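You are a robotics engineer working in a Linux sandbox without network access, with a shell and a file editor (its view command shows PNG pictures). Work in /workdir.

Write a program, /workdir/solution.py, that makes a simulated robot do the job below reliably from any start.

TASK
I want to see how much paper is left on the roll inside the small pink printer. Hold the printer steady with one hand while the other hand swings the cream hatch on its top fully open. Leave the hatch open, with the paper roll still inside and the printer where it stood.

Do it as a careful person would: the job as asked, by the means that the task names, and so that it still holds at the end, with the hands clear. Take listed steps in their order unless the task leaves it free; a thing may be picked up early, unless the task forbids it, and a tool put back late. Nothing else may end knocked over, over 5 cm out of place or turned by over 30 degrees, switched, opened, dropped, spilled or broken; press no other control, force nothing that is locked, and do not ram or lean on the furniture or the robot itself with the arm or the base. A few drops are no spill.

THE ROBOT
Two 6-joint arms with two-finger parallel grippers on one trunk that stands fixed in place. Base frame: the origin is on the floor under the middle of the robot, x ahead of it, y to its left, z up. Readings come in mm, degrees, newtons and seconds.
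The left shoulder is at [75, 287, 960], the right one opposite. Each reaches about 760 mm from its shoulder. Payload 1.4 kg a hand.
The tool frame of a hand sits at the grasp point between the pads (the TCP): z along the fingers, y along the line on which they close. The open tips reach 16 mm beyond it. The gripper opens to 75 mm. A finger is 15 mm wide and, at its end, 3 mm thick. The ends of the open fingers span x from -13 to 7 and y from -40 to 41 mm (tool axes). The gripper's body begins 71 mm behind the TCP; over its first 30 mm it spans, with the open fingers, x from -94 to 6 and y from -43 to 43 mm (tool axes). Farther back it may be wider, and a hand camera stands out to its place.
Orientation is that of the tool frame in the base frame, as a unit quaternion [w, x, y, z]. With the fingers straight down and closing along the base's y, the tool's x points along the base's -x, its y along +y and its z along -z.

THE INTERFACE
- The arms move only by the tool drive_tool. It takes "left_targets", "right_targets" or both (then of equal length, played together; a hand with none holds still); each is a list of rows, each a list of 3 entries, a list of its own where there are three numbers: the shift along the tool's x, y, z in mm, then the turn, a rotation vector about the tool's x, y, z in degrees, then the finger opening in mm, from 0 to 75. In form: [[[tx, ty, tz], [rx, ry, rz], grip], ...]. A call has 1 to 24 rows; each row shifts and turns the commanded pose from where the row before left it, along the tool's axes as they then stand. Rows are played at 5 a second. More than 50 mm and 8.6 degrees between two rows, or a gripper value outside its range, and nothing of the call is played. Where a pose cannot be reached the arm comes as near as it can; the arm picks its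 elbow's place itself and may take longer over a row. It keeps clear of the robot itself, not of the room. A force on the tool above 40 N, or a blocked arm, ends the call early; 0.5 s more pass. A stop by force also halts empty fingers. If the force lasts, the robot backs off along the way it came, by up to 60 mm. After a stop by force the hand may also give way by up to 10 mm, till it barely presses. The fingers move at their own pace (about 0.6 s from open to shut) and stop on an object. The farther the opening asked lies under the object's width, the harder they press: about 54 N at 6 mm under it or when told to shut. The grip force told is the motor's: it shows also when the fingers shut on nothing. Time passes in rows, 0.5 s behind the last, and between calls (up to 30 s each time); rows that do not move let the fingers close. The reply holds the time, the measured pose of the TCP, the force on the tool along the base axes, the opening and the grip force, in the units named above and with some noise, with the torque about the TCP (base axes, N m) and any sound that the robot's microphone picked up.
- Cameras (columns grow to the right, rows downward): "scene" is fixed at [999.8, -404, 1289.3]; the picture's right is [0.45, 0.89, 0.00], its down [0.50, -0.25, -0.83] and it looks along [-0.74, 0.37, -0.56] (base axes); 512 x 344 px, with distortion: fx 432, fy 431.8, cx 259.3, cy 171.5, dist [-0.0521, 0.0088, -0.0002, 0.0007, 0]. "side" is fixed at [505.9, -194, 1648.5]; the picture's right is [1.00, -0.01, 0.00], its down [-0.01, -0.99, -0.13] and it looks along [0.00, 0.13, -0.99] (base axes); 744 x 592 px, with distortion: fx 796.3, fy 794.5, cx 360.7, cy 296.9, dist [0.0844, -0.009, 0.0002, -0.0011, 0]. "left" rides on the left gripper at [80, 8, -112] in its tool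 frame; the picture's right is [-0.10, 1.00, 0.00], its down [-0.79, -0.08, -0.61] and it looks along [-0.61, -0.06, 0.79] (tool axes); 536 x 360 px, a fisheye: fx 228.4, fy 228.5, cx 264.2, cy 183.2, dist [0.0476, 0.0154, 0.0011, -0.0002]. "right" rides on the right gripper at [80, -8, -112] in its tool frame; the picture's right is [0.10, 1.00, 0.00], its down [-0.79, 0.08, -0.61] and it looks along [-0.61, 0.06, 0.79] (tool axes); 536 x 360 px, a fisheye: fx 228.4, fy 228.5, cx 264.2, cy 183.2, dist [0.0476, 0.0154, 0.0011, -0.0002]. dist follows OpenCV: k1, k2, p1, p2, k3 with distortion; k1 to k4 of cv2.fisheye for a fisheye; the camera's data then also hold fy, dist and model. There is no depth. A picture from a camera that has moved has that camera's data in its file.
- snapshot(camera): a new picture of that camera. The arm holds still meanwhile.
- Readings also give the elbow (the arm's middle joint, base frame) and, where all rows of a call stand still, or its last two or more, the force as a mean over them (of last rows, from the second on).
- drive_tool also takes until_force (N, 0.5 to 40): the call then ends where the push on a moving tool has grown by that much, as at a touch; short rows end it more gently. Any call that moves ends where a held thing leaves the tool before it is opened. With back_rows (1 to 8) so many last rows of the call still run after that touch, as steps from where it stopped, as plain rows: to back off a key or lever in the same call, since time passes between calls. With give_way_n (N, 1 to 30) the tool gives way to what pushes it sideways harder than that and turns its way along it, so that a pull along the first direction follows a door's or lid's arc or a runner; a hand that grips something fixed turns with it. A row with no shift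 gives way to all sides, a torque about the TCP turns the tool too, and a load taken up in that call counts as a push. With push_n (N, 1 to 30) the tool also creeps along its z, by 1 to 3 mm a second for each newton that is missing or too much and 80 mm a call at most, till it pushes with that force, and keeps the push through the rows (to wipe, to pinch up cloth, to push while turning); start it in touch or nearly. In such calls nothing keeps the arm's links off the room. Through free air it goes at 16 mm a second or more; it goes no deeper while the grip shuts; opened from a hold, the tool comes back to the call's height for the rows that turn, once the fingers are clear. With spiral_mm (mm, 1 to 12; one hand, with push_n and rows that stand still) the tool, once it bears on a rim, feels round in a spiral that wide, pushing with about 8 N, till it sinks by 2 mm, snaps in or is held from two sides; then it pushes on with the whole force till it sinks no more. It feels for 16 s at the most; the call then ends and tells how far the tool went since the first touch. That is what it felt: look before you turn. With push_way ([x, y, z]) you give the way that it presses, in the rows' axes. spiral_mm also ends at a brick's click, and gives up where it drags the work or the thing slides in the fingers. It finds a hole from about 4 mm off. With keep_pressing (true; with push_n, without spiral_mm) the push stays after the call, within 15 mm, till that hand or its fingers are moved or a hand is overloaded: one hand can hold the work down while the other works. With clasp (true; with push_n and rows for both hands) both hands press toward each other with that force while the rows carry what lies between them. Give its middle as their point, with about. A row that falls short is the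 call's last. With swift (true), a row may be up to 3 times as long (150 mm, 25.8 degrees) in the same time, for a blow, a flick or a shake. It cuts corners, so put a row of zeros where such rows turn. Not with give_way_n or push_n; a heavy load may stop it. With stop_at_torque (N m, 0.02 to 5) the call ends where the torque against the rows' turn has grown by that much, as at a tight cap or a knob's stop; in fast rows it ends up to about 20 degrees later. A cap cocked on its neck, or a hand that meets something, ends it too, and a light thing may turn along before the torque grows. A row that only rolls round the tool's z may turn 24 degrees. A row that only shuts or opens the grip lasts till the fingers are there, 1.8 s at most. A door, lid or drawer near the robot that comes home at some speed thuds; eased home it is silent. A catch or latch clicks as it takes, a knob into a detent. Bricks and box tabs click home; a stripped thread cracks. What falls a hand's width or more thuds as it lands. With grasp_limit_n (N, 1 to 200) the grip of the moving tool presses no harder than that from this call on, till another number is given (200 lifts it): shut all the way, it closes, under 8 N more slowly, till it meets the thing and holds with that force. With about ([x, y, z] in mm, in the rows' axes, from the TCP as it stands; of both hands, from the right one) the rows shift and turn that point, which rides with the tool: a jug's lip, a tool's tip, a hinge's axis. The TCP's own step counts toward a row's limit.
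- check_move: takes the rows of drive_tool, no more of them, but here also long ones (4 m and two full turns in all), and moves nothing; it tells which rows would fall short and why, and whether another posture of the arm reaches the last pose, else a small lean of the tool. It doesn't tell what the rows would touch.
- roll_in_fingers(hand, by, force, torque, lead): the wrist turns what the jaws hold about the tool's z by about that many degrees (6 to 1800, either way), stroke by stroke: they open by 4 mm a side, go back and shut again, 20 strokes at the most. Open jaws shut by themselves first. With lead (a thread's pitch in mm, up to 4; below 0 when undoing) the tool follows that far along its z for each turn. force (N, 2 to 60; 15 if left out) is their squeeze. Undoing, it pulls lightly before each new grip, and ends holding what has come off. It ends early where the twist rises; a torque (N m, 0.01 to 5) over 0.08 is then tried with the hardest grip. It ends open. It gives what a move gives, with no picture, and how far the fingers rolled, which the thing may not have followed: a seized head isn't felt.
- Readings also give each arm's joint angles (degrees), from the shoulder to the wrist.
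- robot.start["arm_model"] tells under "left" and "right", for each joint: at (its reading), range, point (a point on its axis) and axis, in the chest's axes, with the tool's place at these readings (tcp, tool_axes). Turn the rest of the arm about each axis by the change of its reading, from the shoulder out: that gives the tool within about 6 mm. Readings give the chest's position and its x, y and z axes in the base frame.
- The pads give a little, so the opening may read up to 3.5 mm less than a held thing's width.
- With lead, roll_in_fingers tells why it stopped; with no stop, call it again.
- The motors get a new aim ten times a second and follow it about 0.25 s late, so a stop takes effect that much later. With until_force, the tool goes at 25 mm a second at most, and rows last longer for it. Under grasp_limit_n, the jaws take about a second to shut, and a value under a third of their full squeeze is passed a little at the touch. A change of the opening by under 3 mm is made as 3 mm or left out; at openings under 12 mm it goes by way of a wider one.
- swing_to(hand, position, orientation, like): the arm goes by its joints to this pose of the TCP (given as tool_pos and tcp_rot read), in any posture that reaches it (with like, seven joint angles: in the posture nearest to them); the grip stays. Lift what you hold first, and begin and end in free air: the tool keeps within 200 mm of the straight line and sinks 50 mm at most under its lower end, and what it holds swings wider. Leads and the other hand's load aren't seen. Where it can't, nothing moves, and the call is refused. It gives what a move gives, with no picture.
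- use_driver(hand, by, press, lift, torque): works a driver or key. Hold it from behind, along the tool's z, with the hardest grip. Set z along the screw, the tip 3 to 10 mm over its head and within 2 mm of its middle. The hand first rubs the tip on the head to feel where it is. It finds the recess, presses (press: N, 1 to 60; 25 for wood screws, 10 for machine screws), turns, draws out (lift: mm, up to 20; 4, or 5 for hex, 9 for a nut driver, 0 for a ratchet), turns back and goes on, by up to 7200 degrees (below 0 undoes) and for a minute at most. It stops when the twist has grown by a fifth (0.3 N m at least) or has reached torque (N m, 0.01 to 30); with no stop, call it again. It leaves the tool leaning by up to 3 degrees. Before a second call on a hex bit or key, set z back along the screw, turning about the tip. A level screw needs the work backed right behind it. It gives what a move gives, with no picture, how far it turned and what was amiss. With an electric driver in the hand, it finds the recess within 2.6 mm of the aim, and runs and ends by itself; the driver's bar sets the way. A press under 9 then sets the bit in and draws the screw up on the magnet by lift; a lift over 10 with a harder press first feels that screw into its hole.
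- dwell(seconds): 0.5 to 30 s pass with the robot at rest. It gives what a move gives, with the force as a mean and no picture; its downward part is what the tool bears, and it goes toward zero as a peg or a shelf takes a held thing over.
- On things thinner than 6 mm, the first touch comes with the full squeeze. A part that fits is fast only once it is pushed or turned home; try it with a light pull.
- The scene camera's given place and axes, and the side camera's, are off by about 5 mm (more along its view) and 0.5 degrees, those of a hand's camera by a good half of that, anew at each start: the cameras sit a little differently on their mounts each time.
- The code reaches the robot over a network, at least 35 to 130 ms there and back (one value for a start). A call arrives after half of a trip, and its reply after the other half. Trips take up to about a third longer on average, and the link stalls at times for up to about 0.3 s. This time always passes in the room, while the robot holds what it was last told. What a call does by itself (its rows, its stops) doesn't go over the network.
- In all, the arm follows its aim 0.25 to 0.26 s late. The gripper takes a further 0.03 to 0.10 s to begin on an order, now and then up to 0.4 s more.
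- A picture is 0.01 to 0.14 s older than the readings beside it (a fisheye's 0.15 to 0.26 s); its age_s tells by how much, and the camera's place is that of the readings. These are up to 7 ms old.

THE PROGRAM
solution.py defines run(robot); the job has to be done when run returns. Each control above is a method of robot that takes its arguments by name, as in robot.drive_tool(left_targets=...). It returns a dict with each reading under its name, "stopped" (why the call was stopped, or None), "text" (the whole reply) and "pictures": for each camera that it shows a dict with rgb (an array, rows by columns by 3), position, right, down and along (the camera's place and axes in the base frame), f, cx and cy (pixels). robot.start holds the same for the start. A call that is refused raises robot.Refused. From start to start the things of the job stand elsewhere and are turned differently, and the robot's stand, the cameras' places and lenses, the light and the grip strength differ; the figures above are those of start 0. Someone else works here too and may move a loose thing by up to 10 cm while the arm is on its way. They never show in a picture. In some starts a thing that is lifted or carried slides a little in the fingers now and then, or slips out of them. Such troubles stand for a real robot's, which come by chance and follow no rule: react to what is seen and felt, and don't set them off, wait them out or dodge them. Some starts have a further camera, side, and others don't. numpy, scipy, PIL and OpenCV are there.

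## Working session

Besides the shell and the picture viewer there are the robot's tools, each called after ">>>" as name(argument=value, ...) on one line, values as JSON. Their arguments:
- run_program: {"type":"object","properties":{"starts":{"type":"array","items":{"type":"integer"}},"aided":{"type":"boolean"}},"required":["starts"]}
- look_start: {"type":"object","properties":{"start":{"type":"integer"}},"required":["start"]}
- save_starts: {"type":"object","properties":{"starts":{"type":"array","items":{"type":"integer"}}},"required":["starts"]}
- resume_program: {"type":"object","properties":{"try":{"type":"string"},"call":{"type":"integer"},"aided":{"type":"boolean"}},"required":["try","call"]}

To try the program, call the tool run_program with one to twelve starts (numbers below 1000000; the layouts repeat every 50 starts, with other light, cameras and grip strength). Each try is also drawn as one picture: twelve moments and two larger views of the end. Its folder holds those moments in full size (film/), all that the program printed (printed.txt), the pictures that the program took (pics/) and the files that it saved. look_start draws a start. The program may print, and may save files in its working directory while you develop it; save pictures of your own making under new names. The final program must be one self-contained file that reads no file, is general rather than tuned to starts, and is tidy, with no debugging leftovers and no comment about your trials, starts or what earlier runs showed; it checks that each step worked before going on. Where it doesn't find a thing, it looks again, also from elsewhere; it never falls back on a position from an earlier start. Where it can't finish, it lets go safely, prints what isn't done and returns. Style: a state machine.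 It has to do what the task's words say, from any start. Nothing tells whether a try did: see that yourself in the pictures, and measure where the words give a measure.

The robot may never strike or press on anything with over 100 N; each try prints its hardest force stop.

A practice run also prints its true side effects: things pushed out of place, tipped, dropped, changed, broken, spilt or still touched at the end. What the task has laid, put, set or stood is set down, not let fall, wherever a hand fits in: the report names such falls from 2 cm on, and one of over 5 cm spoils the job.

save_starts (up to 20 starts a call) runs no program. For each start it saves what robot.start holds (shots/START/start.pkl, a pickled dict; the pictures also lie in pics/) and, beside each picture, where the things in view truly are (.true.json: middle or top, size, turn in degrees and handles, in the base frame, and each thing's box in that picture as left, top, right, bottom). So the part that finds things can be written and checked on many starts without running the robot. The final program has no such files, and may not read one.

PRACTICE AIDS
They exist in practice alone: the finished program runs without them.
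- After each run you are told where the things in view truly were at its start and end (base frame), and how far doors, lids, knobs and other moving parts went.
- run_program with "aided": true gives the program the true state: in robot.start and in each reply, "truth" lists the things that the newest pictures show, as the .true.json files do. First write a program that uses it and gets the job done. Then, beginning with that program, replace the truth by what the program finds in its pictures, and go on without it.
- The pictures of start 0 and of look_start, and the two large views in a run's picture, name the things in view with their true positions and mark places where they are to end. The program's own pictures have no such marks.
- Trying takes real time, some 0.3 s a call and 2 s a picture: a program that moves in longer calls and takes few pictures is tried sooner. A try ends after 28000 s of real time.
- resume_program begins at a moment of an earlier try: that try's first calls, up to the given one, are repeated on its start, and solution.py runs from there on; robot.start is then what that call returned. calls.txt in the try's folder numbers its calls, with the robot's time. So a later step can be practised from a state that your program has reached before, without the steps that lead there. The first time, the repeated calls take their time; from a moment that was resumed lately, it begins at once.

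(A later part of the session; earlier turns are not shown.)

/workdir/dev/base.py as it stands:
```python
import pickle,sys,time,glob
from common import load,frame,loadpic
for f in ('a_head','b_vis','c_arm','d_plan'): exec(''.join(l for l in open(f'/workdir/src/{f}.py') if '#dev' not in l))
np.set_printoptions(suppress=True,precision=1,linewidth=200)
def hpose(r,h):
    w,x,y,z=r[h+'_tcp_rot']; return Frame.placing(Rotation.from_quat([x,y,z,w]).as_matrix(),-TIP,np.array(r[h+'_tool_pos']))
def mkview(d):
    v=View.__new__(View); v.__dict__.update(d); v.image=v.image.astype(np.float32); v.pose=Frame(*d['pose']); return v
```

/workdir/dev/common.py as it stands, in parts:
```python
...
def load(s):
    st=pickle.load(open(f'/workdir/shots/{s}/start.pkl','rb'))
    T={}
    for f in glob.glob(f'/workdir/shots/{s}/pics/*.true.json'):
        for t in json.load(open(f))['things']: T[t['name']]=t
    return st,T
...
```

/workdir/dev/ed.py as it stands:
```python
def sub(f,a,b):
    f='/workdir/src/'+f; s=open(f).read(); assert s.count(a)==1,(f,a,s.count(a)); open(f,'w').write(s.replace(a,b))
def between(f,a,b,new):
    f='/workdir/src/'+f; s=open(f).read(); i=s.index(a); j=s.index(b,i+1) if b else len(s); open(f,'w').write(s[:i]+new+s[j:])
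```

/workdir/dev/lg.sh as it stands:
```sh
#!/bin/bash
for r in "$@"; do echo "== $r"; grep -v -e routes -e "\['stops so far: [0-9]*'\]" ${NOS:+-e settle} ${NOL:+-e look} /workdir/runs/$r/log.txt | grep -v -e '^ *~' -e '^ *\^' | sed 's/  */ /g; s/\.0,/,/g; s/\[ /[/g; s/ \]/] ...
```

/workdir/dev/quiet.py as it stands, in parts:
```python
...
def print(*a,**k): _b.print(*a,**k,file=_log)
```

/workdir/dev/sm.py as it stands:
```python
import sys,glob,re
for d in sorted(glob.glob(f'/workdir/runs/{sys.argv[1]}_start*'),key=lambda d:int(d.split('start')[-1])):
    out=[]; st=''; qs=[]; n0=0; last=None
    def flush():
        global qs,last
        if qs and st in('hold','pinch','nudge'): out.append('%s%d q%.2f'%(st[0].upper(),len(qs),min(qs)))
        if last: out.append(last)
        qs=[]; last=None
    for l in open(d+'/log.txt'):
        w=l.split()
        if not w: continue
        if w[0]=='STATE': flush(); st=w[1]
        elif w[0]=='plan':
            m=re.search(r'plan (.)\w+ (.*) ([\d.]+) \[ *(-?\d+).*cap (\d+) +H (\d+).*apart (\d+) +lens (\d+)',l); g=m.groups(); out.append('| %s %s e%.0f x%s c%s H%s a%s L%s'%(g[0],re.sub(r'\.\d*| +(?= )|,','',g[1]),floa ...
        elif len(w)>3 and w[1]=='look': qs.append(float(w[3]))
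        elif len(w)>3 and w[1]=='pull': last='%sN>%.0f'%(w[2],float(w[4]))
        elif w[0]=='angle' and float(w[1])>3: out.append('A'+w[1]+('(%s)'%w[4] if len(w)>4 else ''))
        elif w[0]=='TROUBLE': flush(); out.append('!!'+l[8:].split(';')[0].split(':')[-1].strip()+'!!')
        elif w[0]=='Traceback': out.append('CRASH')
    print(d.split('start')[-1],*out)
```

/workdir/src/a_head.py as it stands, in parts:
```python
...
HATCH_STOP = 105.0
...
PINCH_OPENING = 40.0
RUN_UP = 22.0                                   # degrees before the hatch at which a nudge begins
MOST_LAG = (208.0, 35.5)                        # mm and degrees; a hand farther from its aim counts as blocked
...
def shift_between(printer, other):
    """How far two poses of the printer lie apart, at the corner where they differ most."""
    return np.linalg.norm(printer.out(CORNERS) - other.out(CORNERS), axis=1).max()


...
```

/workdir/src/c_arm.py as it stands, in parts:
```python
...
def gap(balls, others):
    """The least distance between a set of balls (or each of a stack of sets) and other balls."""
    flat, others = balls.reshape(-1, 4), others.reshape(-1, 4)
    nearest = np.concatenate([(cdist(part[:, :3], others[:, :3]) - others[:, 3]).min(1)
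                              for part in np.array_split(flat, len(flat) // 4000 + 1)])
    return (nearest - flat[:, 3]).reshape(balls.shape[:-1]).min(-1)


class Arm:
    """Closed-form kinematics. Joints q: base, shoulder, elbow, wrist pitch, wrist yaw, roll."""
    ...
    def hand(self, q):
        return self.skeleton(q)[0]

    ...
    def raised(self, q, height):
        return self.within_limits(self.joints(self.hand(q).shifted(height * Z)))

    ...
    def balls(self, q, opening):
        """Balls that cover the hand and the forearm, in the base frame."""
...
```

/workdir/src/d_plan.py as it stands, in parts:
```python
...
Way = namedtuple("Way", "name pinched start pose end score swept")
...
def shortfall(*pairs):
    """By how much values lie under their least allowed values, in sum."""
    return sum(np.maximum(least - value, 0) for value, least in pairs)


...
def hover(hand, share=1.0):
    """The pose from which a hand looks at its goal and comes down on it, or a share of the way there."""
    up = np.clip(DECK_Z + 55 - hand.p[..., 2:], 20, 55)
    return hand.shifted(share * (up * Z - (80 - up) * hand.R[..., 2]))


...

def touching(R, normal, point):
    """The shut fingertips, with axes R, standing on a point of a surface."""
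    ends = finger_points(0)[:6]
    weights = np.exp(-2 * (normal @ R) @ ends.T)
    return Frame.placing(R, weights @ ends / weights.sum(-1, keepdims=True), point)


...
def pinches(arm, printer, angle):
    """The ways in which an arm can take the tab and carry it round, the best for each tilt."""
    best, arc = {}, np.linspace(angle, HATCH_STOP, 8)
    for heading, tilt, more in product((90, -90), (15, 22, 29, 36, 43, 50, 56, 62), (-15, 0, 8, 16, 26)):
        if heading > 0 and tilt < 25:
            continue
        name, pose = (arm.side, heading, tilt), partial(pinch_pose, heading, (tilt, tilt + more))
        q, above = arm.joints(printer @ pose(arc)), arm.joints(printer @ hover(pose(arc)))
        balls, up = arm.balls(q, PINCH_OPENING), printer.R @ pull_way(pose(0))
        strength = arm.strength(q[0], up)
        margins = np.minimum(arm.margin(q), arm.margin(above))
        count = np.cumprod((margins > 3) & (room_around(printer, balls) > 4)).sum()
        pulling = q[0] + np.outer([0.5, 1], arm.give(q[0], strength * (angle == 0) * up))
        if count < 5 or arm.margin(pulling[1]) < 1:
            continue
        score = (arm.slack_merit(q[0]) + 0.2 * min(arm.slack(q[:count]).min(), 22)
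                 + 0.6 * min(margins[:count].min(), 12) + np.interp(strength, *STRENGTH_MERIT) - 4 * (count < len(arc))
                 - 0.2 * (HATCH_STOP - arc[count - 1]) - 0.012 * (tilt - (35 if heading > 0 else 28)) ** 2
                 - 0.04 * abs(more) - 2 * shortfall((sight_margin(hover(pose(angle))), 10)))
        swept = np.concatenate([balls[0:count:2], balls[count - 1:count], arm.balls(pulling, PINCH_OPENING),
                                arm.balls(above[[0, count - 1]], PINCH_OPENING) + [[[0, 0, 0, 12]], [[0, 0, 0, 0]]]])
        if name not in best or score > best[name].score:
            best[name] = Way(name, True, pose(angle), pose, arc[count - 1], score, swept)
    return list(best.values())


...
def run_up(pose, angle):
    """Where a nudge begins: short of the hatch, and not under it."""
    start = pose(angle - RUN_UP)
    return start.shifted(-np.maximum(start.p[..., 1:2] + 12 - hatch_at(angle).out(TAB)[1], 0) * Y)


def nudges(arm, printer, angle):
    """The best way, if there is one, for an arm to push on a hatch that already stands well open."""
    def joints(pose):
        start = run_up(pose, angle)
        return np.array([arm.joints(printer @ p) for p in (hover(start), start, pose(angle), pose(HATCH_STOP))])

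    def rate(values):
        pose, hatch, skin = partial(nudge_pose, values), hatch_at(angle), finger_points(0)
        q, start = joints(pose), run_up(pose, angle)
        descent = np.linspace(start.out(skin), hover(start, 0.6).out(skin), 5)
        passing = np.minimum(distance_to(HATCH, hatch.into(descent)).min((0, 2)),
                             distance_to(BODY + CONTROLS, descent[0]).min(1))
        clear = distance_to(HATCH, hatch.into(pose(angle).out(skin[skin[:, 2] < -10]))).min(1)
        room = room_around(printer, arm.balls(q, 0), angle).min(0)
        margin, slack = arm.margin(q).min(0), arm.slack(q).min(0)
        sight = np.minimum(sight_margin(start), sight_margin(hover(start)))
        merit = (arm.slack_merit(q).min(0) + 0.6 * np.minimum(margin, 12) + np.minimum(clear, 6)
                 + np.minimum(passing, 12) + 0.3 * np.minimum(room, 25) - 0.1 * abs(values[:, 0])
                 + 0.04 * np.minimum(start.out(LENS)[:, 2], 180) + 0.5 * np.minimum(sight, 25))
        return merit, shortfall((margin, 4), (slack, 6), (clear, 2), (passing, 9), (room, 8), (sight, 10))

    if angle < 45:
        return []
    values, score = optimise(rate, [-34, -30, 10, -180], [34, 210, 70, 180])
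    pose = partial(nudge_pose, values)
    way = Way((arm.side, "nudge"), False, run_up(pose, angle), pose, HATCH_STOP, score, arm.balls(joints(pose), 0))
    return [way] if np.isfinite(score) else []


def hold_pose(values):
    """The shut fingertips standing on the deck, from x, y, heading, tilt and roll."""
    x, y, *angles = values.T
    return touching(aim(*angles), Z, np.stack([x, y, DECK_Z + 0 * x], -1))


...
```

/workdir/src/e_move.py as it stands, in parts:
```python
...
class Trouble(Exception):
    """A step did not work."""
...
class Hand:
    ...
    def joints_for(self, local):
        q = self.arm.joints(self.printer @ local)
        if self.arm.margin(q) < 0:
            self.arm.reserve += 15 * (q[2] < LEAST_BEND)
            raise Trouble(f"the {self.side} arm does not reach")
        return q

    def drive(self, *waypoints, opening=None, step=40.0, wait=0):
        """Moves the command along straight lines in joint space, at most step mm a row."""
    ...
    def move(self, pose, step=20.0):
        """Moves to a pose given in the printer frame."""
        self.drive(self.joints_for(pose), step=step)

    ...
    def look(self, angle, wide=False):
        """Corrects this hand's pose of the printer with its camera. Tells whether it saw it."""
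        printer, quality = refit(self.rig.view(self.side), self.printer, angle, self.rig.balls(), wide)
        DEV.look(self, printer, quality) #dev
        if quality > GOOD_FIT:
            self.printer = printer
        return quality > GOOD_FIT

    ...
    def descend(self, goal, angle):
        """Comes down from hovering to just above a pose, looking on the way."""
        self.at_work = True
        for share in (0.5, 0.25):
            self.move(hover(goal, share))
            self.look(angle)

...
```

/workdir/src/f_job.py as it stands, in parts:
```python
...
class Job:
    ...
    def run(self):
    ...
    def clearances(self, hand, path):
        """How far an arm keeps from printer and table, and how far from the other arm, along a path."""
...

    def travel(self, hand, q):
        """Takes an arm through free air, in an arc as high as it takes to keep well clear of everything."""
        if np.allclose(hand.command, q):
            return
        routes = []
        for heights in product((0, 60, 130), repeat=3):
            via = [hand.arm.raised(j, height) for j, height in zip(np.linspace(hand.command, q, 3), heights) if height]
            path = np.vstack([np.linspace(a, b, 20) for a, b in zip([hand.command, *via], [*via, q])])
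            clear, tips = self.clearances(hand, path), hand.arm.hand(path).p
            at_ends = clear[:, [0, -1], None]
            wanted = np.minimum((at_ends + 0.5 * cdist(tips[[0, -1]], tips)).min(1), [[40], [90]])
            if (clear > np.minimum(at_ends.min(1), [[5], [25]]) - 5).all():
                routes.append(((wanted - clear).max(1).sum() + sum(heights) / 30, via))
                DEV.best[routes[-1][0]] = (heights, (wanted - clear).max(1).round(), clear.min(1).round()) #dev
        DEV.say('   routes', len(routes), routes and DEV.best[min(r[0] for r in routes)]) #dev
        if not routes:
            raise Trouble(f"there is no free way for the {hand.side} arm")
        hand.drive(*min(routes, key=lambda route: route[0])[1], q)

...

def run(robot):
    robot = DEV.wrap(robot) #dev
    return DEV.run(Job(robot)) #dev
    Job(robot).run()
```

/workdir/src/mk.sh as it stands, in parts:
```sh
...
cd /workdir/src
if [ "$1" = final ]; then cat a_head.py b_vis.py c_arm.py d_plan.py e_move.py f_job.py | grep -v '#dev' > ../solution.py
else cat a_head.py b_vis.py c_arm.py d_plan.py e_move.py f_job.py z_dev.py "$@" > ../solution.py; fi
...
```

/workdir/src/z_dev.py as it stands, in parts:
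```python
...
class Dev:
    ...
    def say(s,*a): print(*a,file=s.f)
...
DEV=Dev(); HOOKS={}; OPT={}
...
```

```bash
cd /workdir; python3 dev/sm.py 018; grep -h routes runs/018_start{2,17}/log.txt | tr -s ' ' | tr '\n' ';'; echo; NOS=1 dev/lg.sh 018_start2 | sed -n '1,/STATE report/p' | head -64;  NOS=1 dev/lg.sh 018_start17 | sed -n '/STATE pinch/,/STATE choose/p' | grep -v -e sight -e 'look r'; grep -h '!!' runs/018*/log.txt | cut -c1-140
```

```text
0 | r 90 (43 51) e105 x-35 c15 H21 a9 L93 H2 q0.59 P4 q0.76 17.5N>47 -9.0N>110 A105.0(105.0)
2 | l 90 (43 59) e105 x29 c16 H19 a6 L115 !!the printer is not where it was seen!! | l 90 (36 62) e105 x29 c16 H20 a7 L115 H2 q0.78 P4 q0.79 20.5N>8 !!the held thing left the tool!! A60.0(61.5) | r [ 0 96 45 -172] e105 x39 c14 H28 a11 L94 H2 q0.74 N2 q0.89 A105.0(105.0)
15 | r 90 (50 76) e90 x-36 c14 H19 a8 L109 H2 q0.69 P4 q0.59 13.0N>49 -6.5N>90 A87.5(88.3) | l [ 0 60 51 105 ] e105 x37 c14 H22 a12 L89 H2 q0.71 N2 q0.92 A105.0(105.0)
17 | l 90 (43 51) e105 x36 c15 H27 a8 L113 H2 q0.72 P6 q0.72 20.5N>6 !!the held thing left the tool!! A60.0(60.8) | r [ 33 142 68 -96] e105 x-39 c14 H26 a13 L93 H2 q0.68 N2 q0.82 A105.0(105.0)
21 | l 90 (43 59) e105 x26 c18 H23 a6 L103 H2 q0.71 P4 q0.81 14.5N>49 -9.0N>105 A105.0(105.0)
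30 | r -90 (43 43) e105 x31 c14 H15 a11 L120 H2 q0.81 P4 q0.73 13.0N>22 -9.0N>116 A105.0(105.0)
 routes 27 ((0, 0, 0), array([-180., -42.]), array([220., 132.])); routes 27 ((0, 0, 0), array([-202., -306.]), array([242., 396.])); routes 27 ((0, 0, 0), array([ 0., -246.]), array([ 37., 336.])); routes 27 ((0, 0, 0), array([ -58., -246.]), array([ 98., 336.])); routes 27 ((0, 0, 0), array([ -23., -252.]), array([ 63., 342.])); routes 27 ((0, 0, 0), array([-11., 0.]), array([51., 28.])); routes 27 ((0, 0, 0), array([-109., -10.]), array([149., 100.])); routes 27 ((0, 0, 0), array([ -13., -271.]), array([ 53., 361.])); routes 27 ((0, 0, 0), array([-5., 0.]), array([45., 83.])); routes 27 ((0, 130, 0), array([-13., 0.]), array([53., 26.])); routes 27 ((0, 130, 0), array([-13., 0.]), array([53., 40.])); routes 27 ((0, 0, 0), array([-13., 0.]), array([53., 87.])); routes 27 ((0, 0, 0), array([-194., -61.]), array([234., 151.])); routes 27 ((0, 0, 0), array([-142., -204.]), array([182., 294.])); routes 27 ((0, 0, 0), array([ 0., -7.]), array([36., 97.])); routes 27 ((0, 0, 130), array([-11., 4.]), array([51., 49.])); routes 27 ((60, 0, 0), array([-78., -5.]), array([118., 95.])); routes 27 ((0, 130, 0), array([-6., -8.]), array([46., 98.])); routes 27 ((0, 0, 0), array([ -15., -368.]), array([ 55., 458.])); routes 9 ((0, 0, 0), array([-1., 20.]), array([41., 33.])); routes 1 ((0, 0, 0), array([-3., 27.]), array([43., 21.])); routes 27 ((0, 0, 0), array([ -22., -367.]), array([ 62., 457.]));
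== 018_start2
STATE withdraw
STATE survey
 sight scene 0.84 [531.5 -86.6 808.4] [-0.3 -0.2 -135.8]
 sight side 0.94 [536.1 -81. 794.6] [-0.1 0.7 -134.7]
 sight left 0.92 [553. -91.1 826.1] [0.1 -4. -133.8]
 sight right 0.90 [498.4 -80.7 761.6] [-8.5 4.3 -133.9]
 angle 0.5 False lid -0.0 d [0 0 0] 0 0
STATE choose
 plan left 90 (43, 59) 105.0 [29. 3. 157. 61. 88.] cap 16 H 19 clear 8 room 29 slack 281 margin 30 apart 6 lens 115
STATE touch
 #8 look r 0.86 d [-9.8 13.2 -40.9] 7 toe [66.8 -27.4 155.4]
TROUBLE the printer is not where it was seen
STATE withdraw
STATE survey
 sight scene 0.82 [531.4 -86.5 808.1] [-0.8 -0.4 -135.6]
 sight side 0.94 [536.1 -81. 794.5] [-0.2 0.7 -134.7]
 sight left 0.89 [552.9 -91.3 825.7] [0.3 -3.8 -133.9]
 sight right 0.91 [499.4 -80.3 763.] [-7.6 3.9 -133.9]
 angle 0.1 False lid -0.0 d [0 0 0] 0 0
STATE choose
 plan left 90 (36, 62) 105.0 [29. 1. 159. 59. 85.] cap 16 H 20 clear 8 room 30 slack 275 margin 32 apart 7 lens 115
STATE touch
 #15 look r 0.84 d [-8.9 12.3 -39.8] 7 toe [67.5 -27. 154.6]
 #17 look r 0.75 d [-4.6 2.8 3.7] 0 toe [43.3 -11.1 84.2]
 #19 look r 0.83 d [-0.9 -0.4 1.1] 0 toe [35.1 -5.2 67.8]
 #21 look r 0.81 d [-1.1 1.2 0.6] 0 toe [28. -2.1 60.2]
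 #23 look r 0.80 d [-0.9 -0.8 -0.1] 0 toe [27.1 -0.5 54.5]
STATE poise
 #25 look l 0.97 d [1.1 14.1 9.4] 4 toe [1.7 -6.7 121.4]
STATE hold
 #26 look r 0.78 d [0. -0.2 0.] 0 toe [26.9 -0.4 54.6]
 #28 look r 0.78 d [-0.3 -0. 1.3] 1 toe [27.1 -0.5 53.2]
STATE pinch
 #30 look l 0.85 d [-2.9 -2.6 -1.5] 0 toe [5.2 17.2 94.7]
 #32 look l 0.86 d [-0. -1.4 -0.9] 0 toe [1.8 22.8 79.]
 #35 look l 0.80 d [-0.2 0.2 1.6] 0 toe [0.8 24.3 54.8]
 #41 look l 0.79 d [-0.2 -0.1 -0.5] 0 toe [0.7 23. 52.4]
STATE unlatch
 #49 look r 0.72 d [-0.2 0.5 -0.4] 0 toe [27.2 -1.1 53.5]
 #51 pull 13.0 ang 5.6 r 59.0 x -2.7 F [0. -2. 12.] w 27.2 | H [-1. -0. -21.] lid 0.2 d [0 0 0] 0 0
 #52 look r 0.74 d [0. -0. -0.] 0 toe [27.2 -1.1 53.5]
 #54 pull 14.5 ang 6.2 r 58.9 x -3.1 F [0. -3. 13.] w 27.2 | H [-1. -0. -21.] lid 0.3 d [0 0 1] 0 0
 #55 look r 0.74 d [0. -0.1 0.1] 0 toe [27.2 -1. 53.5]
 #57 pull 16.0 ang 6.6 r 58.8 x -3.2 F [0. -3. 14.] w 27.2 | H [-2. -0. -21.] lid 0.3 d [0 0 1] 0 0
 #58 look r 0.74 d [-0. -0. 0.] 0 toe [27.2 -1. 53.5]
 #60 pull 17.5 ang 7.4 r 58.4 x -3.5 F [0. -3. 16.] w 27.2 | H [-1. -0. -21.] lid 0.3 d [0 0 1] 0 0
 #61 look r 0.71 d [0. 0.1 -0.1] 0 toe [27.1 -1.2 53.5]
 #63 pull 19.0 ang 7.7 r 58.5 x -3.7 F [0. -4. 17.] w 27.2 | H [-1. -0. -21.] lid 0.3 d [0 0 1] 0 0
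 #64 look r 0.74 d [-0. -0. 0.] 0 toe [27.2 -1.1 53.5]
 #66 pull 20.5 ang 8.1 r 58.7 x -3.9 F [0. -4. 18.] w 27.2 | H [-1. -0. -21.] lid 0.4 d [0 0 1] 0 0
 #67 look r 0.71 d [0. -0. 0.] 0 toe [27.1 -1.1 53.4]
 !! #68 ['stopped in row 2 (left hand): the held thing left the tool; the commanded pose is now the measured one']
TROUBLE a move of the left arm ended early: stopped in row 2 (left hand): the held thing left the tool; the commanded pose is now the measured one
STATE withdraw
STATE survey
 sight scene 0.59 [532.2 -86. 808.6] [-1.1 0. -135.5]
 sight side 0.67 [536.4 -80.3 794.2] [-0.2 0.8 -134.4]
 sight left 0.20 [532.8 -82.1 788.9] [-1. 2.5 -135.8]
 sight right 0.64 [498.8 -78.7 763.6] [-8. 3.9 -133.4]
 angle 60.0 False lid 61.5 d [0 0 0] 0 0
STATE choose
 plan right [0. 96.1 45.1 -172.5] 105.0 [39. 12. 137. 69. 84.] cap 14 H 28 clear 8 room 25 slack 65 margin 31 apart 11 lens 94
STATE touch
STATE pinch
 #25 look l 0.87 d [1.8 -0.7 -2.] 0 toe [-4.4 12.3 85.7]
 #27 look l 0.85 d [-0. -0.2 0.7] 0 toe [-5.7 21.1 78.7]
 #31 look l 0.75 d [0.7 -0.3 0.5] 0 toe [-0.2 25. 55.8]
 #38 look l 0.76 d [1.6 -2.3 -2.5] 1 toe [-1.2 26.5 54.1]
 #43 look l 0.76 d [-2. 2.2 3.1] 1 toe [1.4 22.5 56.1]
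 #47 look l 0.72 d [0.6 -0. -0.7] 0 toe [-1.4 24.7 52.8]
STATE unlatch
 #56 pull 13.0 ang 3.8 r 61.0 x -4.2 F [0. -2. 11.] w 27.2 | H [0. -0. -25.] lid 0.1 d [0 0 0] 0 0
 #58 pull 14.5 ang 4.2 r 61.1 x -4.4 F [0. -3. 13.] w 27.2 | H [0. -0. -25.] lid 0.2 d [0 0 0] 0 0
 #60 pull 16.0 ang 4.8 r 61.0 x -4.8 F [0. -3. 14.] w 27.2 | H [0. -0. -25.] lid 0.2 d [0 0 1] 0 0
 #62 pull 17.5 ang 5.1 r 61.1 x -5.1 F [0. -3. 15.] w 27.2 | H [0. -0. -25.] lid 0.2 d [0 0 1] 0 0
 #65 pull 19.0 ang 5.6 r 60.8 x -5.1 F [0. -4. 17.] w 27.2 | H [0. 0. -25.] lid 0.3 d [0 0 1] 0 0
 #68 pull 20.5 ang 6.0 r 60.8 x -5.4 F [0. -4. 18.] w 27.2 | H [0. 0. -25.] lid 0.4 d [0 0 1] 0 0
 !! #70 ['stopped in row 2 (left hand): the held thing left the tool; the commanded pose is now the measured one']
TROUBLE a move of the left arm ended early: stopped in row 2 (left hand): the held thing left the tool; the commanded pose is now the measured one
STATE withdraw
STATE survey
 angle 60.0 False lid 60.8 d [0 0 0] 0 0
STATE choose
   !! #70 ['stopped in row 2 (left hand): the held thing left the tool; the commanded pose is now the measured one']
   !! #68 ['stopped in row 2 (left hand): the held thing left the tool; the commanded pose is now the measured one']
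```

```bash
cd /workdir; python3 - <<'EOF'
import glob,re,numpy as np
z=[]
for f in glob.glob('runs/01[5678]_start*/log.txt'):
    prev=''
    for l in open(f):
        if ' look ' in l and 'routes' in prev and float(l.split()[3])>.5:
            z.append([float(x) for x in re.search(r'd \[(.*?)\]',l).group(1).split()])
        prev=l
z=np.array(z); print(len(z), z.std(0).round(), np.sort(z[:,2]).round()[[0,1,2,3,-4,-3,-2,-1]], np.sort(np.hypot(z[:,0],z[:,1])).round()[-5:])
EOF
cat > dev/t1.py <<'EOF'
from base import *
L=pickle.load(open('/workdir/runs/018_start17/log.pkl','rb'))
st,_=load(17); arms={h:Arm(st,h) for h in('left','right')}
R=L['reads']
for n,r in R[-10:]: print(n,hpose(r,'left').p.round(),hpose(r,'right').p.round())
for k in range(-10,-2):
    if np.linalg.norm(hpose(R[k][1],'right').p-hpose(R[k+1][1],'right').p)>200: break
bl=arms['left'].balls(arms['left'].joints(hpose(R[k][1],'left')),0)
path=np.linspace(*[arms['right'].joints(hpose(R[n][1],'right')) for n in(k,k+1)],16); br=arms['right'].balls(path,40)
print(path[[0,-1]].round(),gap(br,bl).round(),[tuple(int(x) for x in np.unravel_index((cdist(x[:,:3],bl[:,:3])-x[:,3:]-bl[:,3]).argmin(),(len(x),len(bl)))) for x in br[:6]])
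print(arms['right'].hand(path).p[:6].round())
EOF
cd dev; python3 t1.py
```

```text
89 [ 8.  9. 12.] [-41. -40. -17. -14.  21.  24.  36.  37.] [21. 21. 22. 23. 26.]
118 [589.  98. 802.] [577.  -2. 850.]
119 [589.  98. 802.] [578.  -4. 850.]
120 [589.  98. 802.] [555.  38. 832.]
121 [589.  98. 802.] [556.  37. 832.]
122 [589.  98. 802.] [508.  52. 869.]
123 [596.  96. 814.] [508.  52. 869.]
124 [596.  96. 813.] [ 323. -321. 1032.]
125 [596.  96. 813.] [ 323. -321. 1032.]
126 [584. 116. 873.] [ 323. -321. 1032.]
127 [ 323.  320. 1030.] [ 323. -321. 1032.]
[[  56.   58.   58.   22.  -59. -238.]
 [  -5.  -11.   85.   85.    1. -185.]] [ 31.  25.  37.  60.  93. 126. 159. 195. 232. 270. 308. 344. 378. 411. 440. 464.] [(42, 47), (42, 47), (42, 46), (42, 45), (42, 45), (32, 30)]
[[ 508.   52.  869.]
 [ 526.   21.  884.]
 [ 539.  -12.  899.]
 [ 547.  -47.  913.]
 [ 550.  -82.  926.]
 [ 548. -116.  939.]]
```

```bash
cd /workdir/dev; cat > /tmp/e1.py <<'EOF'
from ed import *
sub('a_head.py','''RUN_UP = 22.0 ''','''FIRST_LOOK = 45.0                               # how much higher a hand stays till it has seen its goal
RUN_UP = 22.0 ''')
sub('d_plan.py','''def touching(R,''','''def arrival(arm, above, opening):
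    """Balls around an arm as it arrives for its first look, not yet knowing how far off it is."""
    return arm.balls(arm.raised(above, FIRST_LOOK)[None], opening) + [0, 0, 0, 15]


def touching(R,''')
between('d_plan.py','        swept = np.concatenate([balls[0:count:2]','        if name not in best','''        swept = np.concatenate([balls[0:count:2], balls[count - 1:count], arrival(arm, above[0], PINCH_OPENING),
                                arm.balls(np.vstack([above[[0, count - 1]], pulling]), PINCH_OPENING)])
''')
between('d_plan.py','    way = Way((arm.side, "nudge")','def hold_pose','''    swept = np.concatenate([arm.balls(joints(pose), 0), arrival(arm, joints(pose)[0], 0)])
    way = Way((arm.side, "nudge"), False, run_up(pose, angle), pose, HATCH_STOP, score, swept)
    return [way] if np.isfinite(score) else []


''')
between('f_job.py','    def travel(self','def run(robot)','''    def travel(self, hand, q, least_clearance=-np.inf):
        """Takes an arm through free air, in an arc as high as it takes to keep well clear of everything."""
        if np.allclose(hand.command, q):
            return
        routes = []
        for heights in product((0, 60, 130), repeat=3):
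            via = [hand.arm.raised(j, height) for j, height in zip(np.linspace(hand.command, q, 3), heights) if height]
            path = np.vstack([np.linspace(a, b, 20) for a, b in zip([hand.command, *via], [*via, q])])
            clear, tips = self.clearances(hand, path), hand.arm.hand(path).p
            wanted = np.minimum((clear[:, [0, -1], None] + 0.5 * cdist(tips[[0, -1]], tips)).min(1), [[40], [90]])
            cost = shortfall((clear, wanted)).max(1).sum() + 3 * shortfall((clear.min(), 15)) + sum(heights) / 30
            routes.append((cost, clear.min(), via))
            DEV.best[cost] = '%s %s' % (heights, clear.min(1).round()) #dev
        _, clearance, via = min(routes, key=lambda route: route[0])
        DEV.say('   routes', DEV.best[_]) #dev
        if clearance < least_clearance:
            raise Trouble(f"there is no free way for the {hand.side} arm")
        hand.drive(*via, q, step=40.0 if clearance > 30 else 15.0)

    def approach(self, hand, goal, opening):
        """Lets a hand hover above a pose, and looks whether the printer is still there."""
        hand.opening = opening
        self.travel(hand, hand.arm.raised(hand.joints_for(hover(goal)), FIRST_LOOK), least_clearance=10)
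        if not hand.look(self.angle, wide=True):
            hand.move(hover(goal), step=10.0)
            if not hand.look(self.angle, wide=True):
                raise Trouble(f"the {hand.side} camera does not show the printer")
        if shift_between(self.printer, hand.printer) > self.leeway:
            self.leeway += 15
            self.failed.pop()
            raise Trouble("the printer is not where it was seen")


''')
sub('e_move.py','for share in (0.5, 0.25):','for share in (1.0, 0.5, 0.25):')
EOF
PYTHONPATH=. python3 /tmp/e1.py; sed -i "s/st in('hold','pinch','nudge')/st in('touch','poise','pinch','nudge')/; s/st\[0\].upper()/st[:2]/" sm.py; (OMP_NUM_THREADS=1 python3 tplan.py $(seq 0 2 34) > /tmp/p1.txt &  OMP_NUM_THREADS=1 python3 tplan.py $(seq 1 2 34) > /tmp/p2.txt; wait); cat /tmp/p1.txt /tmp/p2.txt | grep -c None; cat /tmp/p1.txt /tmp/p2.txt | grep 'cr-'; cd ../src; echo "OPT.update(noside=True)" > x4.py; ./mk.sh x4.py
```

```text
0
1337 ../solution.py
```

>>> run_program(starts=[7,8,14,18,20,22,23,25], aided=true)

```text
start 7: the program ran to its end; ended at 80 s after 77 calls; force stops 0; side effects: none; picture: runs/019_start7/film.png
truly, at the start (base frame, mm): thermal printer middle [492.0, -3.0, 778.0], turned 143.0 degrees; thermal printer lid middle [458.0, -48.0, 805.0], turned to -0.0 degrees (shut 0.0, open 105.0); thermal printer power switch middle [487.0, 22.0, 805.0], slid to 0.0 (shut 0.0, open 10.0); print key middle [501.0, 9.0, 802.0], slid to -0.0 (shut 0.0, open 2.0); thermal printer design dial middle [522.0, -9.0, 807.0], turned to -0.0 degrees (shut -45.0, open 45.0)
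truly, at the end (base frame, mm): thermal printer middle [492.0, -3.0, 778.0], turned 143.0 degrees; thermal printer lid middle [435.0, -79.0, 831.0], turned to 105.0 degrees (shut 0.0, open 105.0); thermal printer power switch middle [487.0, 22.0, 805.0], slid to 0.0 (shut 0.0, open 10.0); paper roll middle [459.0, -46.0, 779.0], turned 143.0 degrees; print key middle [501.0, 9.0, 802.0], slid to -0.0 (shut 0.0, open 2.0); thermal printer design dial middle [522.0, -9.0, 807.0], turned to 0.0 degrees (shut -45.0, open 45.0)
truly, parts that move: thermal printer lid turns from 0 (shut) to 105 (open) degrees: -0 at the start, -0 to 105 on the way, 105 at the end; thermal printer power switch slides from 0 (shut) to 10 (open) mm: 0 at the start, 0 to 0 on the way, 0 at the end; print key slides from 0 (shut) to 2 (open) mm: -0 at the start, -0 to -0 on the way, -0 at the end; thermal printer design dial turns from -45 (shut) to 45 (open) degrees: -0 at the start, -0 to -0 on the way, 0 at the end; october page turns from 0 (shut) to 178 (open) degrees: -0 at the start, -0 to -0 on the way, -0 at the end; blank page turns from 0 (shut) to 178 (open) degrees: -0 at the start, -0 to -0 on the way, -0 at the end
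Done: the hatch is fully open, the roll is inside and the printer is where it stood.

start 8: the program ran to its end; ended at 96 s after 105 calls; force stops 0; side effects: none; picture: runs/019_start8/film.png
truly, at the start (base frame, mm): thermal printer middle [461.0, 0.0, 778.0], turned 157.0 degrees; thermal printer lid middle [439.0, -53.0, 805.0], turned to -0.0 degrees (shut 0.0, open 105.0); thermal printer power switch middle [450.0, 23.0, 805.0], slid to 0.0 (shut 0.0, open 10.0); print key middle [467.0, 13.0, 802.0], slid to -0.0 (shut 0.0, open 2.0); thermal printer design dial middle [492.0, 0.0, 807.0], turned to 0.0 degrees (shut -45.0, open 45.0)
truly, at the end (base frame, mm): thermal printer middle [461.0, 0.0, 778.0], turned 157.0 degrees; thermal printer lid middle [423.0, -88.0, 831.0], turned to 105.0 degrees (shut 0.0, open 105.0); paper roll middle [440.0, -50.0, 779.0], turned 157.0 degrees; thermal printer power switch middle [450.0, 23.0, 805.0], slid to 0.0 (shut 0.0, open 10.0); print key middle [467.0, 13.0, 802.0], slid to -0.0 (shut 0.0, open 2.0); thermal printer design dial middle [492.0, 0.0, 807.0], turned to 0.0 degrees (shut -45.0, open 45.0)
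truly, parts that move: thermal printer lid turns from 0 (shut) to 105 (open) degrees: -0 at the start, -0 to 105 on the way, 105 at the end; thermal printer power switch slides from 0 (shut) to 10 (open) mm: 0 at the start, 0 to 0 on the way, 0 at the end; print key slides from 0 (shut) to 2 (open) mm: -0 at the start, -0 to -0 on the way, -0 at the end; thermal printer design dial turns from -45 (shut) to 45 (open) degrees: 0 at the start, 0 to 0 on the way, 0 at the end; october page turns from 0 (shut) to 178 (open) degrees: -0 at the start, -0 to -0 on the way, -0 at the end; tracker page turns from 0 (shut) to 124 (open) degrees: -0.3 at the start, -0.3 to -0.3 on the way, -0.3 at the end; tracker page fold turns from 0 (shut) to 60 (open) degrees: 0 at the start, 0 to 0 on the way, 0 at the end
Done: the hatch is fully open, the roll is inside and the printer is where it stood.

start 14: the program ran to its end; ended at 128 s after 114 calls; force stops 0; side effects: none; picture: runs/019_start14/film.png
truly, at the start (base frame, mm): thermal printer middle [482.0, 20.0, 778.0], turned -18.0 degrees; thermal printer lid middle [500.0, 75.0, 805.0], turned to -0.0 degrees (shut 0.0, open 105.0); thermal printer design dial middle [452.0, 17.0, 807.0], turned to -0.0 degrees (shut -45.0, open 45.0); print key middle [478.0, 6.0, 802.0], slid to -0.0 (shut 0.0, open 2.0); thermal printer power switch middle [495.0, -2.0, 805.0], slid to 0.0 (shut 0.0, open 10.0)
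truly, at the end (base frame, mm): thermal printer middle [483.0, 19.0, 778.0], turned -19.0 degrees; thermal printer lid middle [514.0, 109.0, 831.0], turned to 105.0 degrees (shut 0.0, open 105.0); paper roll middle [501.0, 70.0, 779.0], turned -19.0 degrees; thermal printer design dial middle [452.0, 16.0, 807.0], turned to -0.0 degrees (shut -45.0, open 45.0); print key middle [478.0, 5.0, 802.0], slid to -0.0 (shut 0.0, open 2.0); thermal printer power switch middle [496.0, -3.0, 805.0], slid to 0.0 (shut 0.0, open 10.0)
truly, parts that move: thermal printer lid turns from 0 (shut) to 105 (open) degrees: -0 at the start, -0 to 105 on the way, 105 at the end; thermal printer design dial turns from -45 (shut) to 45 (open) degrees: -0 at the start, -0 to -0 on the way, -0 at the end; print key slides from 0 (shut) to 2 (open) mm: -0 at the start, -0 to -0 on the way, -0 at the end; thermal printer power switch slides from 0 (shut) to 10 (open) mm: 0 at the start, 0 to 0 on the way, 0 at the end; october page turns from 0 (shut) to 178 (open) degrees: -0 at the start, -0 to -0 on the way, -0 at the end; blank page turns from 0 (shut) to 178 (open) degrees: -0 at the start, -0 to -0 on the way, -0 at the end; tracker page turns from 0 (shut) to 124 (open) degrees: -0.3 at the start, -0.3 to -0.3 on the way, -0.3 at the end
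Step unlatch failed: a move of the right arm ended early: stopped in row 2 (right hand): the held thing left the tool; the commanded pose is now the measured one.
Done: the hatch is fully open, the roll is inside and the printer is where it stood.

start 18: the program ran to its end; ended at 142 s after 124 calls; force stops 0; side effects: none; picture: runs/019_start18/film.png
truly, at the start (base frame, mm): thermal printer middle [612.0, 81.0, 778.0], turned -112.0 degrees; thermal printer lid middle [665.0, 60.0, 805.0], turned to -0.0 degrees (shut 0.0, open 105.0); thermal printer power switch middle [589.0, 70.0, 805.0], slid to 0.0 (shut 0.0, open 10.0); thermal printer design dial middle [610.0, 112.0, 807.0], turned to -0.0 degrees (shut -45.0, open 45.0); print key middle [598.0, 87.0, 802.0], slid to -0.0 (shut 0.0, open 2.0)
truly, at the end (base frame, mm): thermal printer middle [611.0, 85.0, 778.0], turned -109.0 degrees; thermal printer lid middle [701.0, 54.0, 831.0], turned to 105.0 degrees (shut 0.0, open 105.0); thermal printer design dial middle [608.0, 115.0, 807.0], turned to 0.0 degrees (shut -45.0, open 45.0); print key middle [597.0, 89.0, 802.0], slid to -0.0 (shut 0.0, open 2.0); thermal printer power switch middle [589.0, 72.0, 805.0], slid to 0.0 (shut 0.0, open 10.0)
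truly, parts that move: thermal printer lid turns from 0 (shut) to 105 (open) degrees: -0 at the start, -0 to 105 on the way, 105 at the end; thermal printer power switch slides from 0 (shut) to 10 (open) mm: 0 at the start, 0 to 0 on the way, 0 at the end; thermal printer design dial turns from -45 (shut) to 45 (open) degrees: -0 at the start, -0 to -0 on the way, 0 at the end; print key slides from 0 (shut) to 2 (open) mm: -0 at the start, -0 to -0 on the way, -0 at the end; october page turns from 0 (shut) to 178 (open) degrees: -0 at the start, -0 to -0 on the way, -0 at the end; blank page turns from 0 (shut) to 178 (open) degrees: -0 at the start, -0 to -0 on the way, -0 at the end
Step unlatch failed: a move of the left arm ended early: stopped in row 2 (left hand): the held thing left the tool; the commanded pose is now the measured one.
Done: the hatch is fully open, the roll is inside and the printer is where it stood.

start 20: the program ran to its end; ended at 79 s after 78 calls; force stops 0; side effects: none; picture: runs/019_start20/film.png
truly, at the start (base frame, mm): thermal printer middle [546.0, 36.0, 778.0], turned 70.0 degrees; thermal printer lid middle [493.0, 56.0, 805.0], turned to -0.0 degrees (shut 0.0, open 105.0); thermal printer power switch middle [569.0, 48.0, 805.0], slid to 0.0 (shut 0.0, open 10.0); print key middle [560.0, 31.0, 802.0], slid to -0.0 (shut 0.0, open 2.0); thermal printer design dial middle [549.0, 6.0, 807.0], turned to -0.0 degrees (shut -45.0, open 45.0)
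truly, at the end (base frame, mm): thermal printer middle [546.0, 36.0, 778.0], turned 70.0 degrees; thermal printer lid middle [457.0, 69.0, 831.0], turned to 105.0 degrees (shut 0.0, open 105.0); paper roll middle [496.0, 55.0, 779.0], turned 70.0 degrees; thermal printer power switch middle [569.0, 48.0, 805.0], slid to 0.0 (shut 0.0, open 10.0)
truly, parts that move: thermal printer lid turns from 0 (shut) to 105 (open) degrees: -0 at the start, -0 to 105 on the way, 105 at the end; thermal printer power switch slides from 0 (shut) to 10 (open) mm: 0 at the start, 0 to 0 on the way, 0 at the end; print key slides from 0 (shut) to 2 (open) mm: -0 at the start, -0 to -0 on the way, -0 at the end; thermal printer design dial turns from -45 (shut) to 45 (open) degrees: -0 at the start, -0 to -0 on the way, 0 at the end; october page turns from 0 (shut) to 178 (open) degrees: -0 at the start, -0 to -0 on the way, -0 at the end; blank page turns from 0 (shut) to 178 (open) degrees: -0 at the start, -0 to -0 on the way, -0 at the end
Done: the hatch is fully open, the roll is inside and the printer is where it stood.

start 22: the program ran to its end; ended at 78 s after 80 calls; force stops 0; side effects: none; picture: runs/019_start22/film.png
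truly, at the start (base frame, mm): thermal printer middle [490.0, 9.0, 778.0], turned 29.0 degrees; thermal printer lid middle [462.0, 59.0, 805.0], turned to -0.0 degrees (shut 0.0, open 105.0); thermal printer design dial middle [472.0, -16.0, 807.0], turned to -0.0 degrees (shut -45.0, open 45.0); print key middle [497.0, -4.0, 802.0], slid to -0.0 (shut 0.0, open 2.0); thermal printer power switch middle [515.0, 4.0, 805.0], slid to 0.0 (shut 0.0, open 10.0)
truly, at the end (base frame, mm): thermal printer middle [490.0, 10.0, 778.0], turned 29.0 degrees; thermal printer lid middle [443.0, 93.0, 831.0], turned to 105.0 degrees (shut 0.0, open 105.0); paper roll middle [463.0, 56.0, 779.0], turned 29.0 degrees; thermal printer design dial middle [472.0, -15.0, 807.0], turned to -0.0 degrees (shut -45.0, open 45.0); print key middle [497.0, -4.0, 802.0], slid to -0.0 (shut 0.0, open 2.0); thermal printer power switch middle [515.0, 4.0, 805.0], slid to 0.0 (shut 0.0, open 10.0)
truly, parts that move: thermal printer lid turns from 0 (shut) to 105 (open) degrees: -0 at the start, -0 to 105 on the way, 105 at the end; thermal printer design dial turns from -45 (shut) to 45 (open) degrees: -0 at the start, -0 to -0 on the way, -0 at the end; print key slides from 0 (shut) to 2 (open) mm: -0 at the start, -0 to -0 on the way, -0 at the end; thermal printer power switch slides from 0 (shut) to 10 (open) mm: 0 at the start, 0 to 0 on the way, 0 at the end; october page turns from 0 (shut) to 178 (open) degrees: -0 at the start, -0 to -0 on the way, -0 at the end; blank page turns from 0 (shut) to 178 (open) degrees: -0 at the start, -0 to -0 on the way, -0 at the end
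Done: the hatch is fully open, the roll is inside and the printer is where it stood.

start 23: the program ran to its end; ended at 89 s after 79 calls; force stops 0; side effects: none; picture: runs/019_start23/film.png
truly, at the start (base frame, mm): thermal printer middle [472.0, 60.0, 778.0], turned 164.0 degrees; thermal printer lid middle [456.0, 5.0, 805.0], turned to -0.0 degrees (shut 0.0, open 105.0); thermal printer power switch middle [458.0, 81.0, 805.0], slid to 0.0 (shut 0.0, open 10.0); print key middle [476.0, 74.0, 802.0], slid to -0.0 (shut 0.0, open 2.0); thermal printer design dial middle [502.0, 64.0, 807.0], turned to -0.0 degrees (shut -45.0, open 45.0)
truly, at the end (base frame, mm): thermal printer middle [472.0, 60.0, 778.0], turned 164.0 degrees; thermal printer lid middle [445.0, -32.0, 831.0], turned to 105.0 degrees (shut 0.0, open 105.0); thermal printer power switch middle [458.0, 81.0, 805.0], slid to 0.0 (shut 0.0, open 10.0); print key middle [476.0, 74.0, 802.0], slid to -0.0 (shut 0.0, open 2.0); thermal printer design dial middle [502.0, 64.0, 807.0], turned to 0.0 degrees (shut -45.0, open 45.0); paper roll middle [457.0, 8.0, 779.0], turned 164.0 degrees
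truly, parts that move: thermal printer lid turns from 0 (shut) to 105 (open) degrees: -0 at the start, -0 to 105 on the way, 105 at the end; thermal printer power switch slides from 0 (shut) to 10 (open) mm: 0 at the start, 0 to 0 on the way, 0 at the end; print key slides from 0 (shut) to 2 (open) mm: -0 at the start, -0 to -0 on the way, -0 at the end; thermal printer design dial turns from -45 (shut) to 45 (open) degrees: -0 at the start, -0 to -0 on the way, 0 at the end; october page turns from 0 (shut) to 178 (open) degrees: -0 at the start, -0 to -0 on the way, -0 at the end; blank page turns from 0 (shut) to 178 (open) degrees: -0 at the start, -0 to -0 on the way, -0 at the end; tracker page turns from 0 (shut) to 124 (open) degrees: -0.3 at the start, -0.3 to -0.3 on the way, -0.3 at the end; tracker page fold turns from 0 (shut) to 60 (open) degrees: 0 at the start, 0 to 0 on the way, 0 at the end
Done: the hatch is fully open, the roll is inside and the printer is where it stood.

start 25: the program ran to its end; ended at 84 s after 87 calls; force stops 0; side effects: none; picture: runs/019_start25/film.png
truly, at the start (base frame, mm): thermal printer middle [513.0, 4.0, 778.0], turned -151.0 degrees; thermal printer lid middle [540.0, -46.0, 805.0], turned to -0.0 degrees (shut 0.0, open 105.0); thermal printer power switch middle [488.0, 10.0, 805.0], slid to 0.0 (shut 0.0, open 10.0); print key middle [505.0, 18.0, 802.0], slid to -0.0 (shut 0.0, open 2.0); thermal printer design dial middle [531.0, 29.0, 807.0], turned to -0.0 degrees (shut -45.0, open 45.0)
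truly, at the end (base frame, mm): thermal printer middle [513.0, 5.0, 778.0], turned -151.0 degrees; thermal printer lid middle [558.0, -79.0, 831.0], turned to 104.8 degrees (shut 0.0, open 105.0); thermal printer power switch middle [488.0, 10.0, 805.0], slid to 0.0 (shut 0.0, open 10.0); print key middle [505.0, 18.0, 802.0], slid to -0.0 (shut 0.0, open 2.0); thermal printer design dial middle [531.0, 29.0, 807.0], turned to -0.0 degrees (shut -45.0, open 45.0); paper roll middle [538.0, -43.0, 779.0], turned -151.0 degrees
truly, parts that move: thermal printer lid turns from 0 (shut) to 105 (open) degrees: -0 at the start, -0 to 105 on the way, 104.8 at the end; thermal printer power switch slides from 0 (shut) to 10 (open) mm: 0 at the start, 0 to 0 on the way, 0 at the end; print key slides from 0 (shut) to 2 (open) mm: -0 at the start, -0 to -0 on the way, -0 at the end; thermal printer design dial turns from -45 (shut) to 45 (open) degrees: -0 at the start, -0 to -0 on the way, -0 at the end; october page turns from 0 (shut) to 178 (open) degrees: -0 at the start, -0 to -0 on the way, -0 at the end; blank page turns from 0 (shut) to 178 (open) degrees: -0 at the start, -0 to -0 on the way, -0 at the end
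Done: the hatch is fully open, the roll is inside and the printer is where it stood.
```

```bash
cd /workdir; python3 dev/sm.py 019; grep -h routes runs/019*/log.txt | tr -d '[].(),' | awk '{ if ($5<35 || $6<50) print $2,$3,$4,"|",$5,$6}' | tr '\n' ';'; echo; grep -h '!!' runs/019*/log.txt | cut -c1-100; NOS=1 dev/lg.sh 019_start8 | sed -n '/STATE touch/,/STATE unlatch/p'; NOS=1 NOL=1 dev/lg.sh 019_start18 | sed -n '/STATE unlatch/,$p' | grep -v -e STATE
```

```text
7 | r -90 (36 36) e105 x26 c20 H29 a6 L102 to6 q0.74 po1 q0.90 pi5 q0.91 17.5N>23 -9.0N>118 A105.0(105.0)
8 | r -90 (43 43) e105 x21 c20 H23 a8 L92 to8 q0.62 po1 q0.95 pi5 q0.76 20.5N>21 -9.0N>113 A104.2(105.0)
14 | r 90 (36 44) e105 x-39 c14 H26 a11 L115 to6 q0.87 po1 q0.93 pi5 q0.75 22.0N>7 !!the held thing left the tool!! A55.0(52.4) | l [-33 37 27 48 ] e105 x39 c14 H29 a15 L119 to6 q0.70 po1 q0.84 nu3 q0.79 A104.7(105.0)
18 | l 90 (43 59) e105 x30 c15 H19 a7 L116 to6 q0.67 po1 q0.95 pi7 q0.77 19.0N>7 !!the held thing left the tool!! A69.8(69.3) | r [ 33 134 60 -109] e105 x-38 c14 H28 a52 L115 to6 q0.83 po1 q0.88 nu3 q0.71 A105.0(105.0)
20 | l -90 (29 29) e105 x-38 c15 H28 a10 L116 to6 q0.85 po1 q0.96 pi5 q0.83 17.5N>24 -9.0N>108 A105.0(105.0)
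22 | l -90 (36 36) e105 x-9 c26 H30 a7 L89 to6 q0.56 po1 q0.91 pi5 q0.87 22.0N>29 -9.0N>112 A105.3(105.0)
23 | l 90 (36 36) e105 x27 c20 H30 a5 L101 to6 q0.82 po1 q0.91 pi5 q0.72 16.0N>30 -9.0N>108 A105.0(105.0)
25 | l 90 (36 44) e105 x35 c16 H29 a8 L116 to6 q0.82 po1 q0.97 pi5 q0.85 17.5N>51 -9.0N>108 A105.0(104.8)
0 0 0 | 71 44;0 0 0 | 68 48;
   !! #57 ['stopped in row 2 (right hand): the held thing left the tool; the commanded pose is now t
   !! #70 ['stopped in row 2 (left hand): the held thing left the tool; the commanded pose is now th
STATE touch
 #7 look l 0.83 d [-6.1 7.2 2.3] 2 toe [45.5 -11.7 168.5]
 #9 look l 0.82 d [-0.9 -0.7 0.3] 1 toe [41.3 -3.9 128.1]
 #11 look l 0.77 d [-1.2 0.1 0.9] 0 toe [31.3 0.5 94.1]
 #13 look l 0.74 d [0.8 -0.8 0.5] 1 toe [28. 3.1 71.4]
 #16 look l 0.69 d [0.1 -1.5 -0.1] 0 toe [18.5 7.7 59.1]
 #19 look l 0.67 d [0.5 -0.8 -0.8] 0 toe [18.6 7.2 55.5]
 #24 look l 0.69 d [-0.9 0.3 0.4] 0 toe [19.5 6.3 61.8]
 #27 look l 0.62 d [0.8 -0.1 -0.6] 1 toe [18. 6. 53.8]
STATE poise
 #29 look r 0.95 d [-4.9 5.5 -12.] 5 toe [9.7 50.7 182.6]
STATE hold
 #30 look l 0.57 d [-0.1 -0. 0.1] 0 toe [18.1 5.9 53.7]
 #32 look l 0.58 d [-0.2 0.2 0.5] 1 toe [18.3 5.7 53.4]
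STATE pinch
 #34 look r 0.94 d [-3.1 1.4 -1.3] 1 toe [7. 44.4 130.8]
 #36 look r 0.87 d [-0.6 -2.4 3.6] 1 toe [3. 37.2 89.1]
 #38 look r 0.76 d [-1.1 -4.4 1.7] 1 toe [1.4 34.4 72.7]
 #43 look r 0.77 d [0.1 1.6 0.1] 1 toe [0.7 24. 54.2]
 #49 look r 0.78 d [-0.1 0.7 -0.3] 0 toe [1.1 24.4 52.4]
STATE unlatch
 #58 pull 13.0 ang 4.2 r 57.9 x 0.6 F [-0. -3. 12.] w 27.2 | H [1. -1. -17.] lid 0.1 d [0 0 1] 1 0
 #60 pull 14.5 ang 4.7 r 57.7 x 0.5 F [-0. -3. 14.] w 27.2 | H [1. -1. -17.] lid 0.1 d [0 0 1] 1 0
 #62 pull 16.0 ang 5.2 r 57.5 x 0.9 F [-0. -4. 15.] w 27.2 | H [1. -1. -17.] lid 0.2 d [0 0 1] 1 0
 #65 pull 17.5 ang 5.8 r 57.2 x 0.2 F [0. -4. 17.] w 27.2 | H [1. -0. -17.] lid 0.2 d [0 0 1] 1 0
 #68 pull 19.0 ang 6.8 r 57.3 x -0.2 F [0. -4. 18.] w 27.2 | H [1. -0. -17.] lid 0.6 d [0 0 1] 1 0
 !! #70 ['stopped in row 2 (left hand): the held thing left the tool; the commanded pose is now the measured one']
TROUBLE a move of the left arm ended early: stopped in row 2 (left hand): the held thing left the tool; the commanded pose is now the measured one
 sight scene 0.05 [634.5 2.4 800.7] [-0. 0.4 -179.7]
 sight left 0.79 [634.9 86.4 778.3] [-1. 1.2 -107.6]
 sight right 0.57 [654.7 64.9 819.2] [-1.2 -0.4 -111.7]
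 angle 69.8 False lid 69.3 d [-1 4 0] 3 0
 plan right [33.9 134.2 60.8 -109.5] 105.0 [-38. 7. 51. 56. -80.] cap 14 H 28 clear 8 room 30 slack 87 margin 43 apart 52 lens 115
 nudge 61.79244001097733 [-2.3 2.9 -1.9]
 nudge 76.19496000731822 [-2.2 3.2 -2.]
 nudge 90.59748000365911 [-3. 4.3 -2.7]
 nudge 105.0 [-2.4 3.9 -2.3]
 sight scene 0.66 [621.4 75.9 803.1] [-0.3 -0.4 -108.]
 sight left 0.79 [636.2 86.8 779.4] [-0.9 0.6 -107.2]
 sight right 0.60 [655.8 67.2 820.] [1.9 -2.2 -109.3]
 angle 105.0 True lid 105.0 d [-1 4 0] 3 0
clock 139.7 calls 124
```

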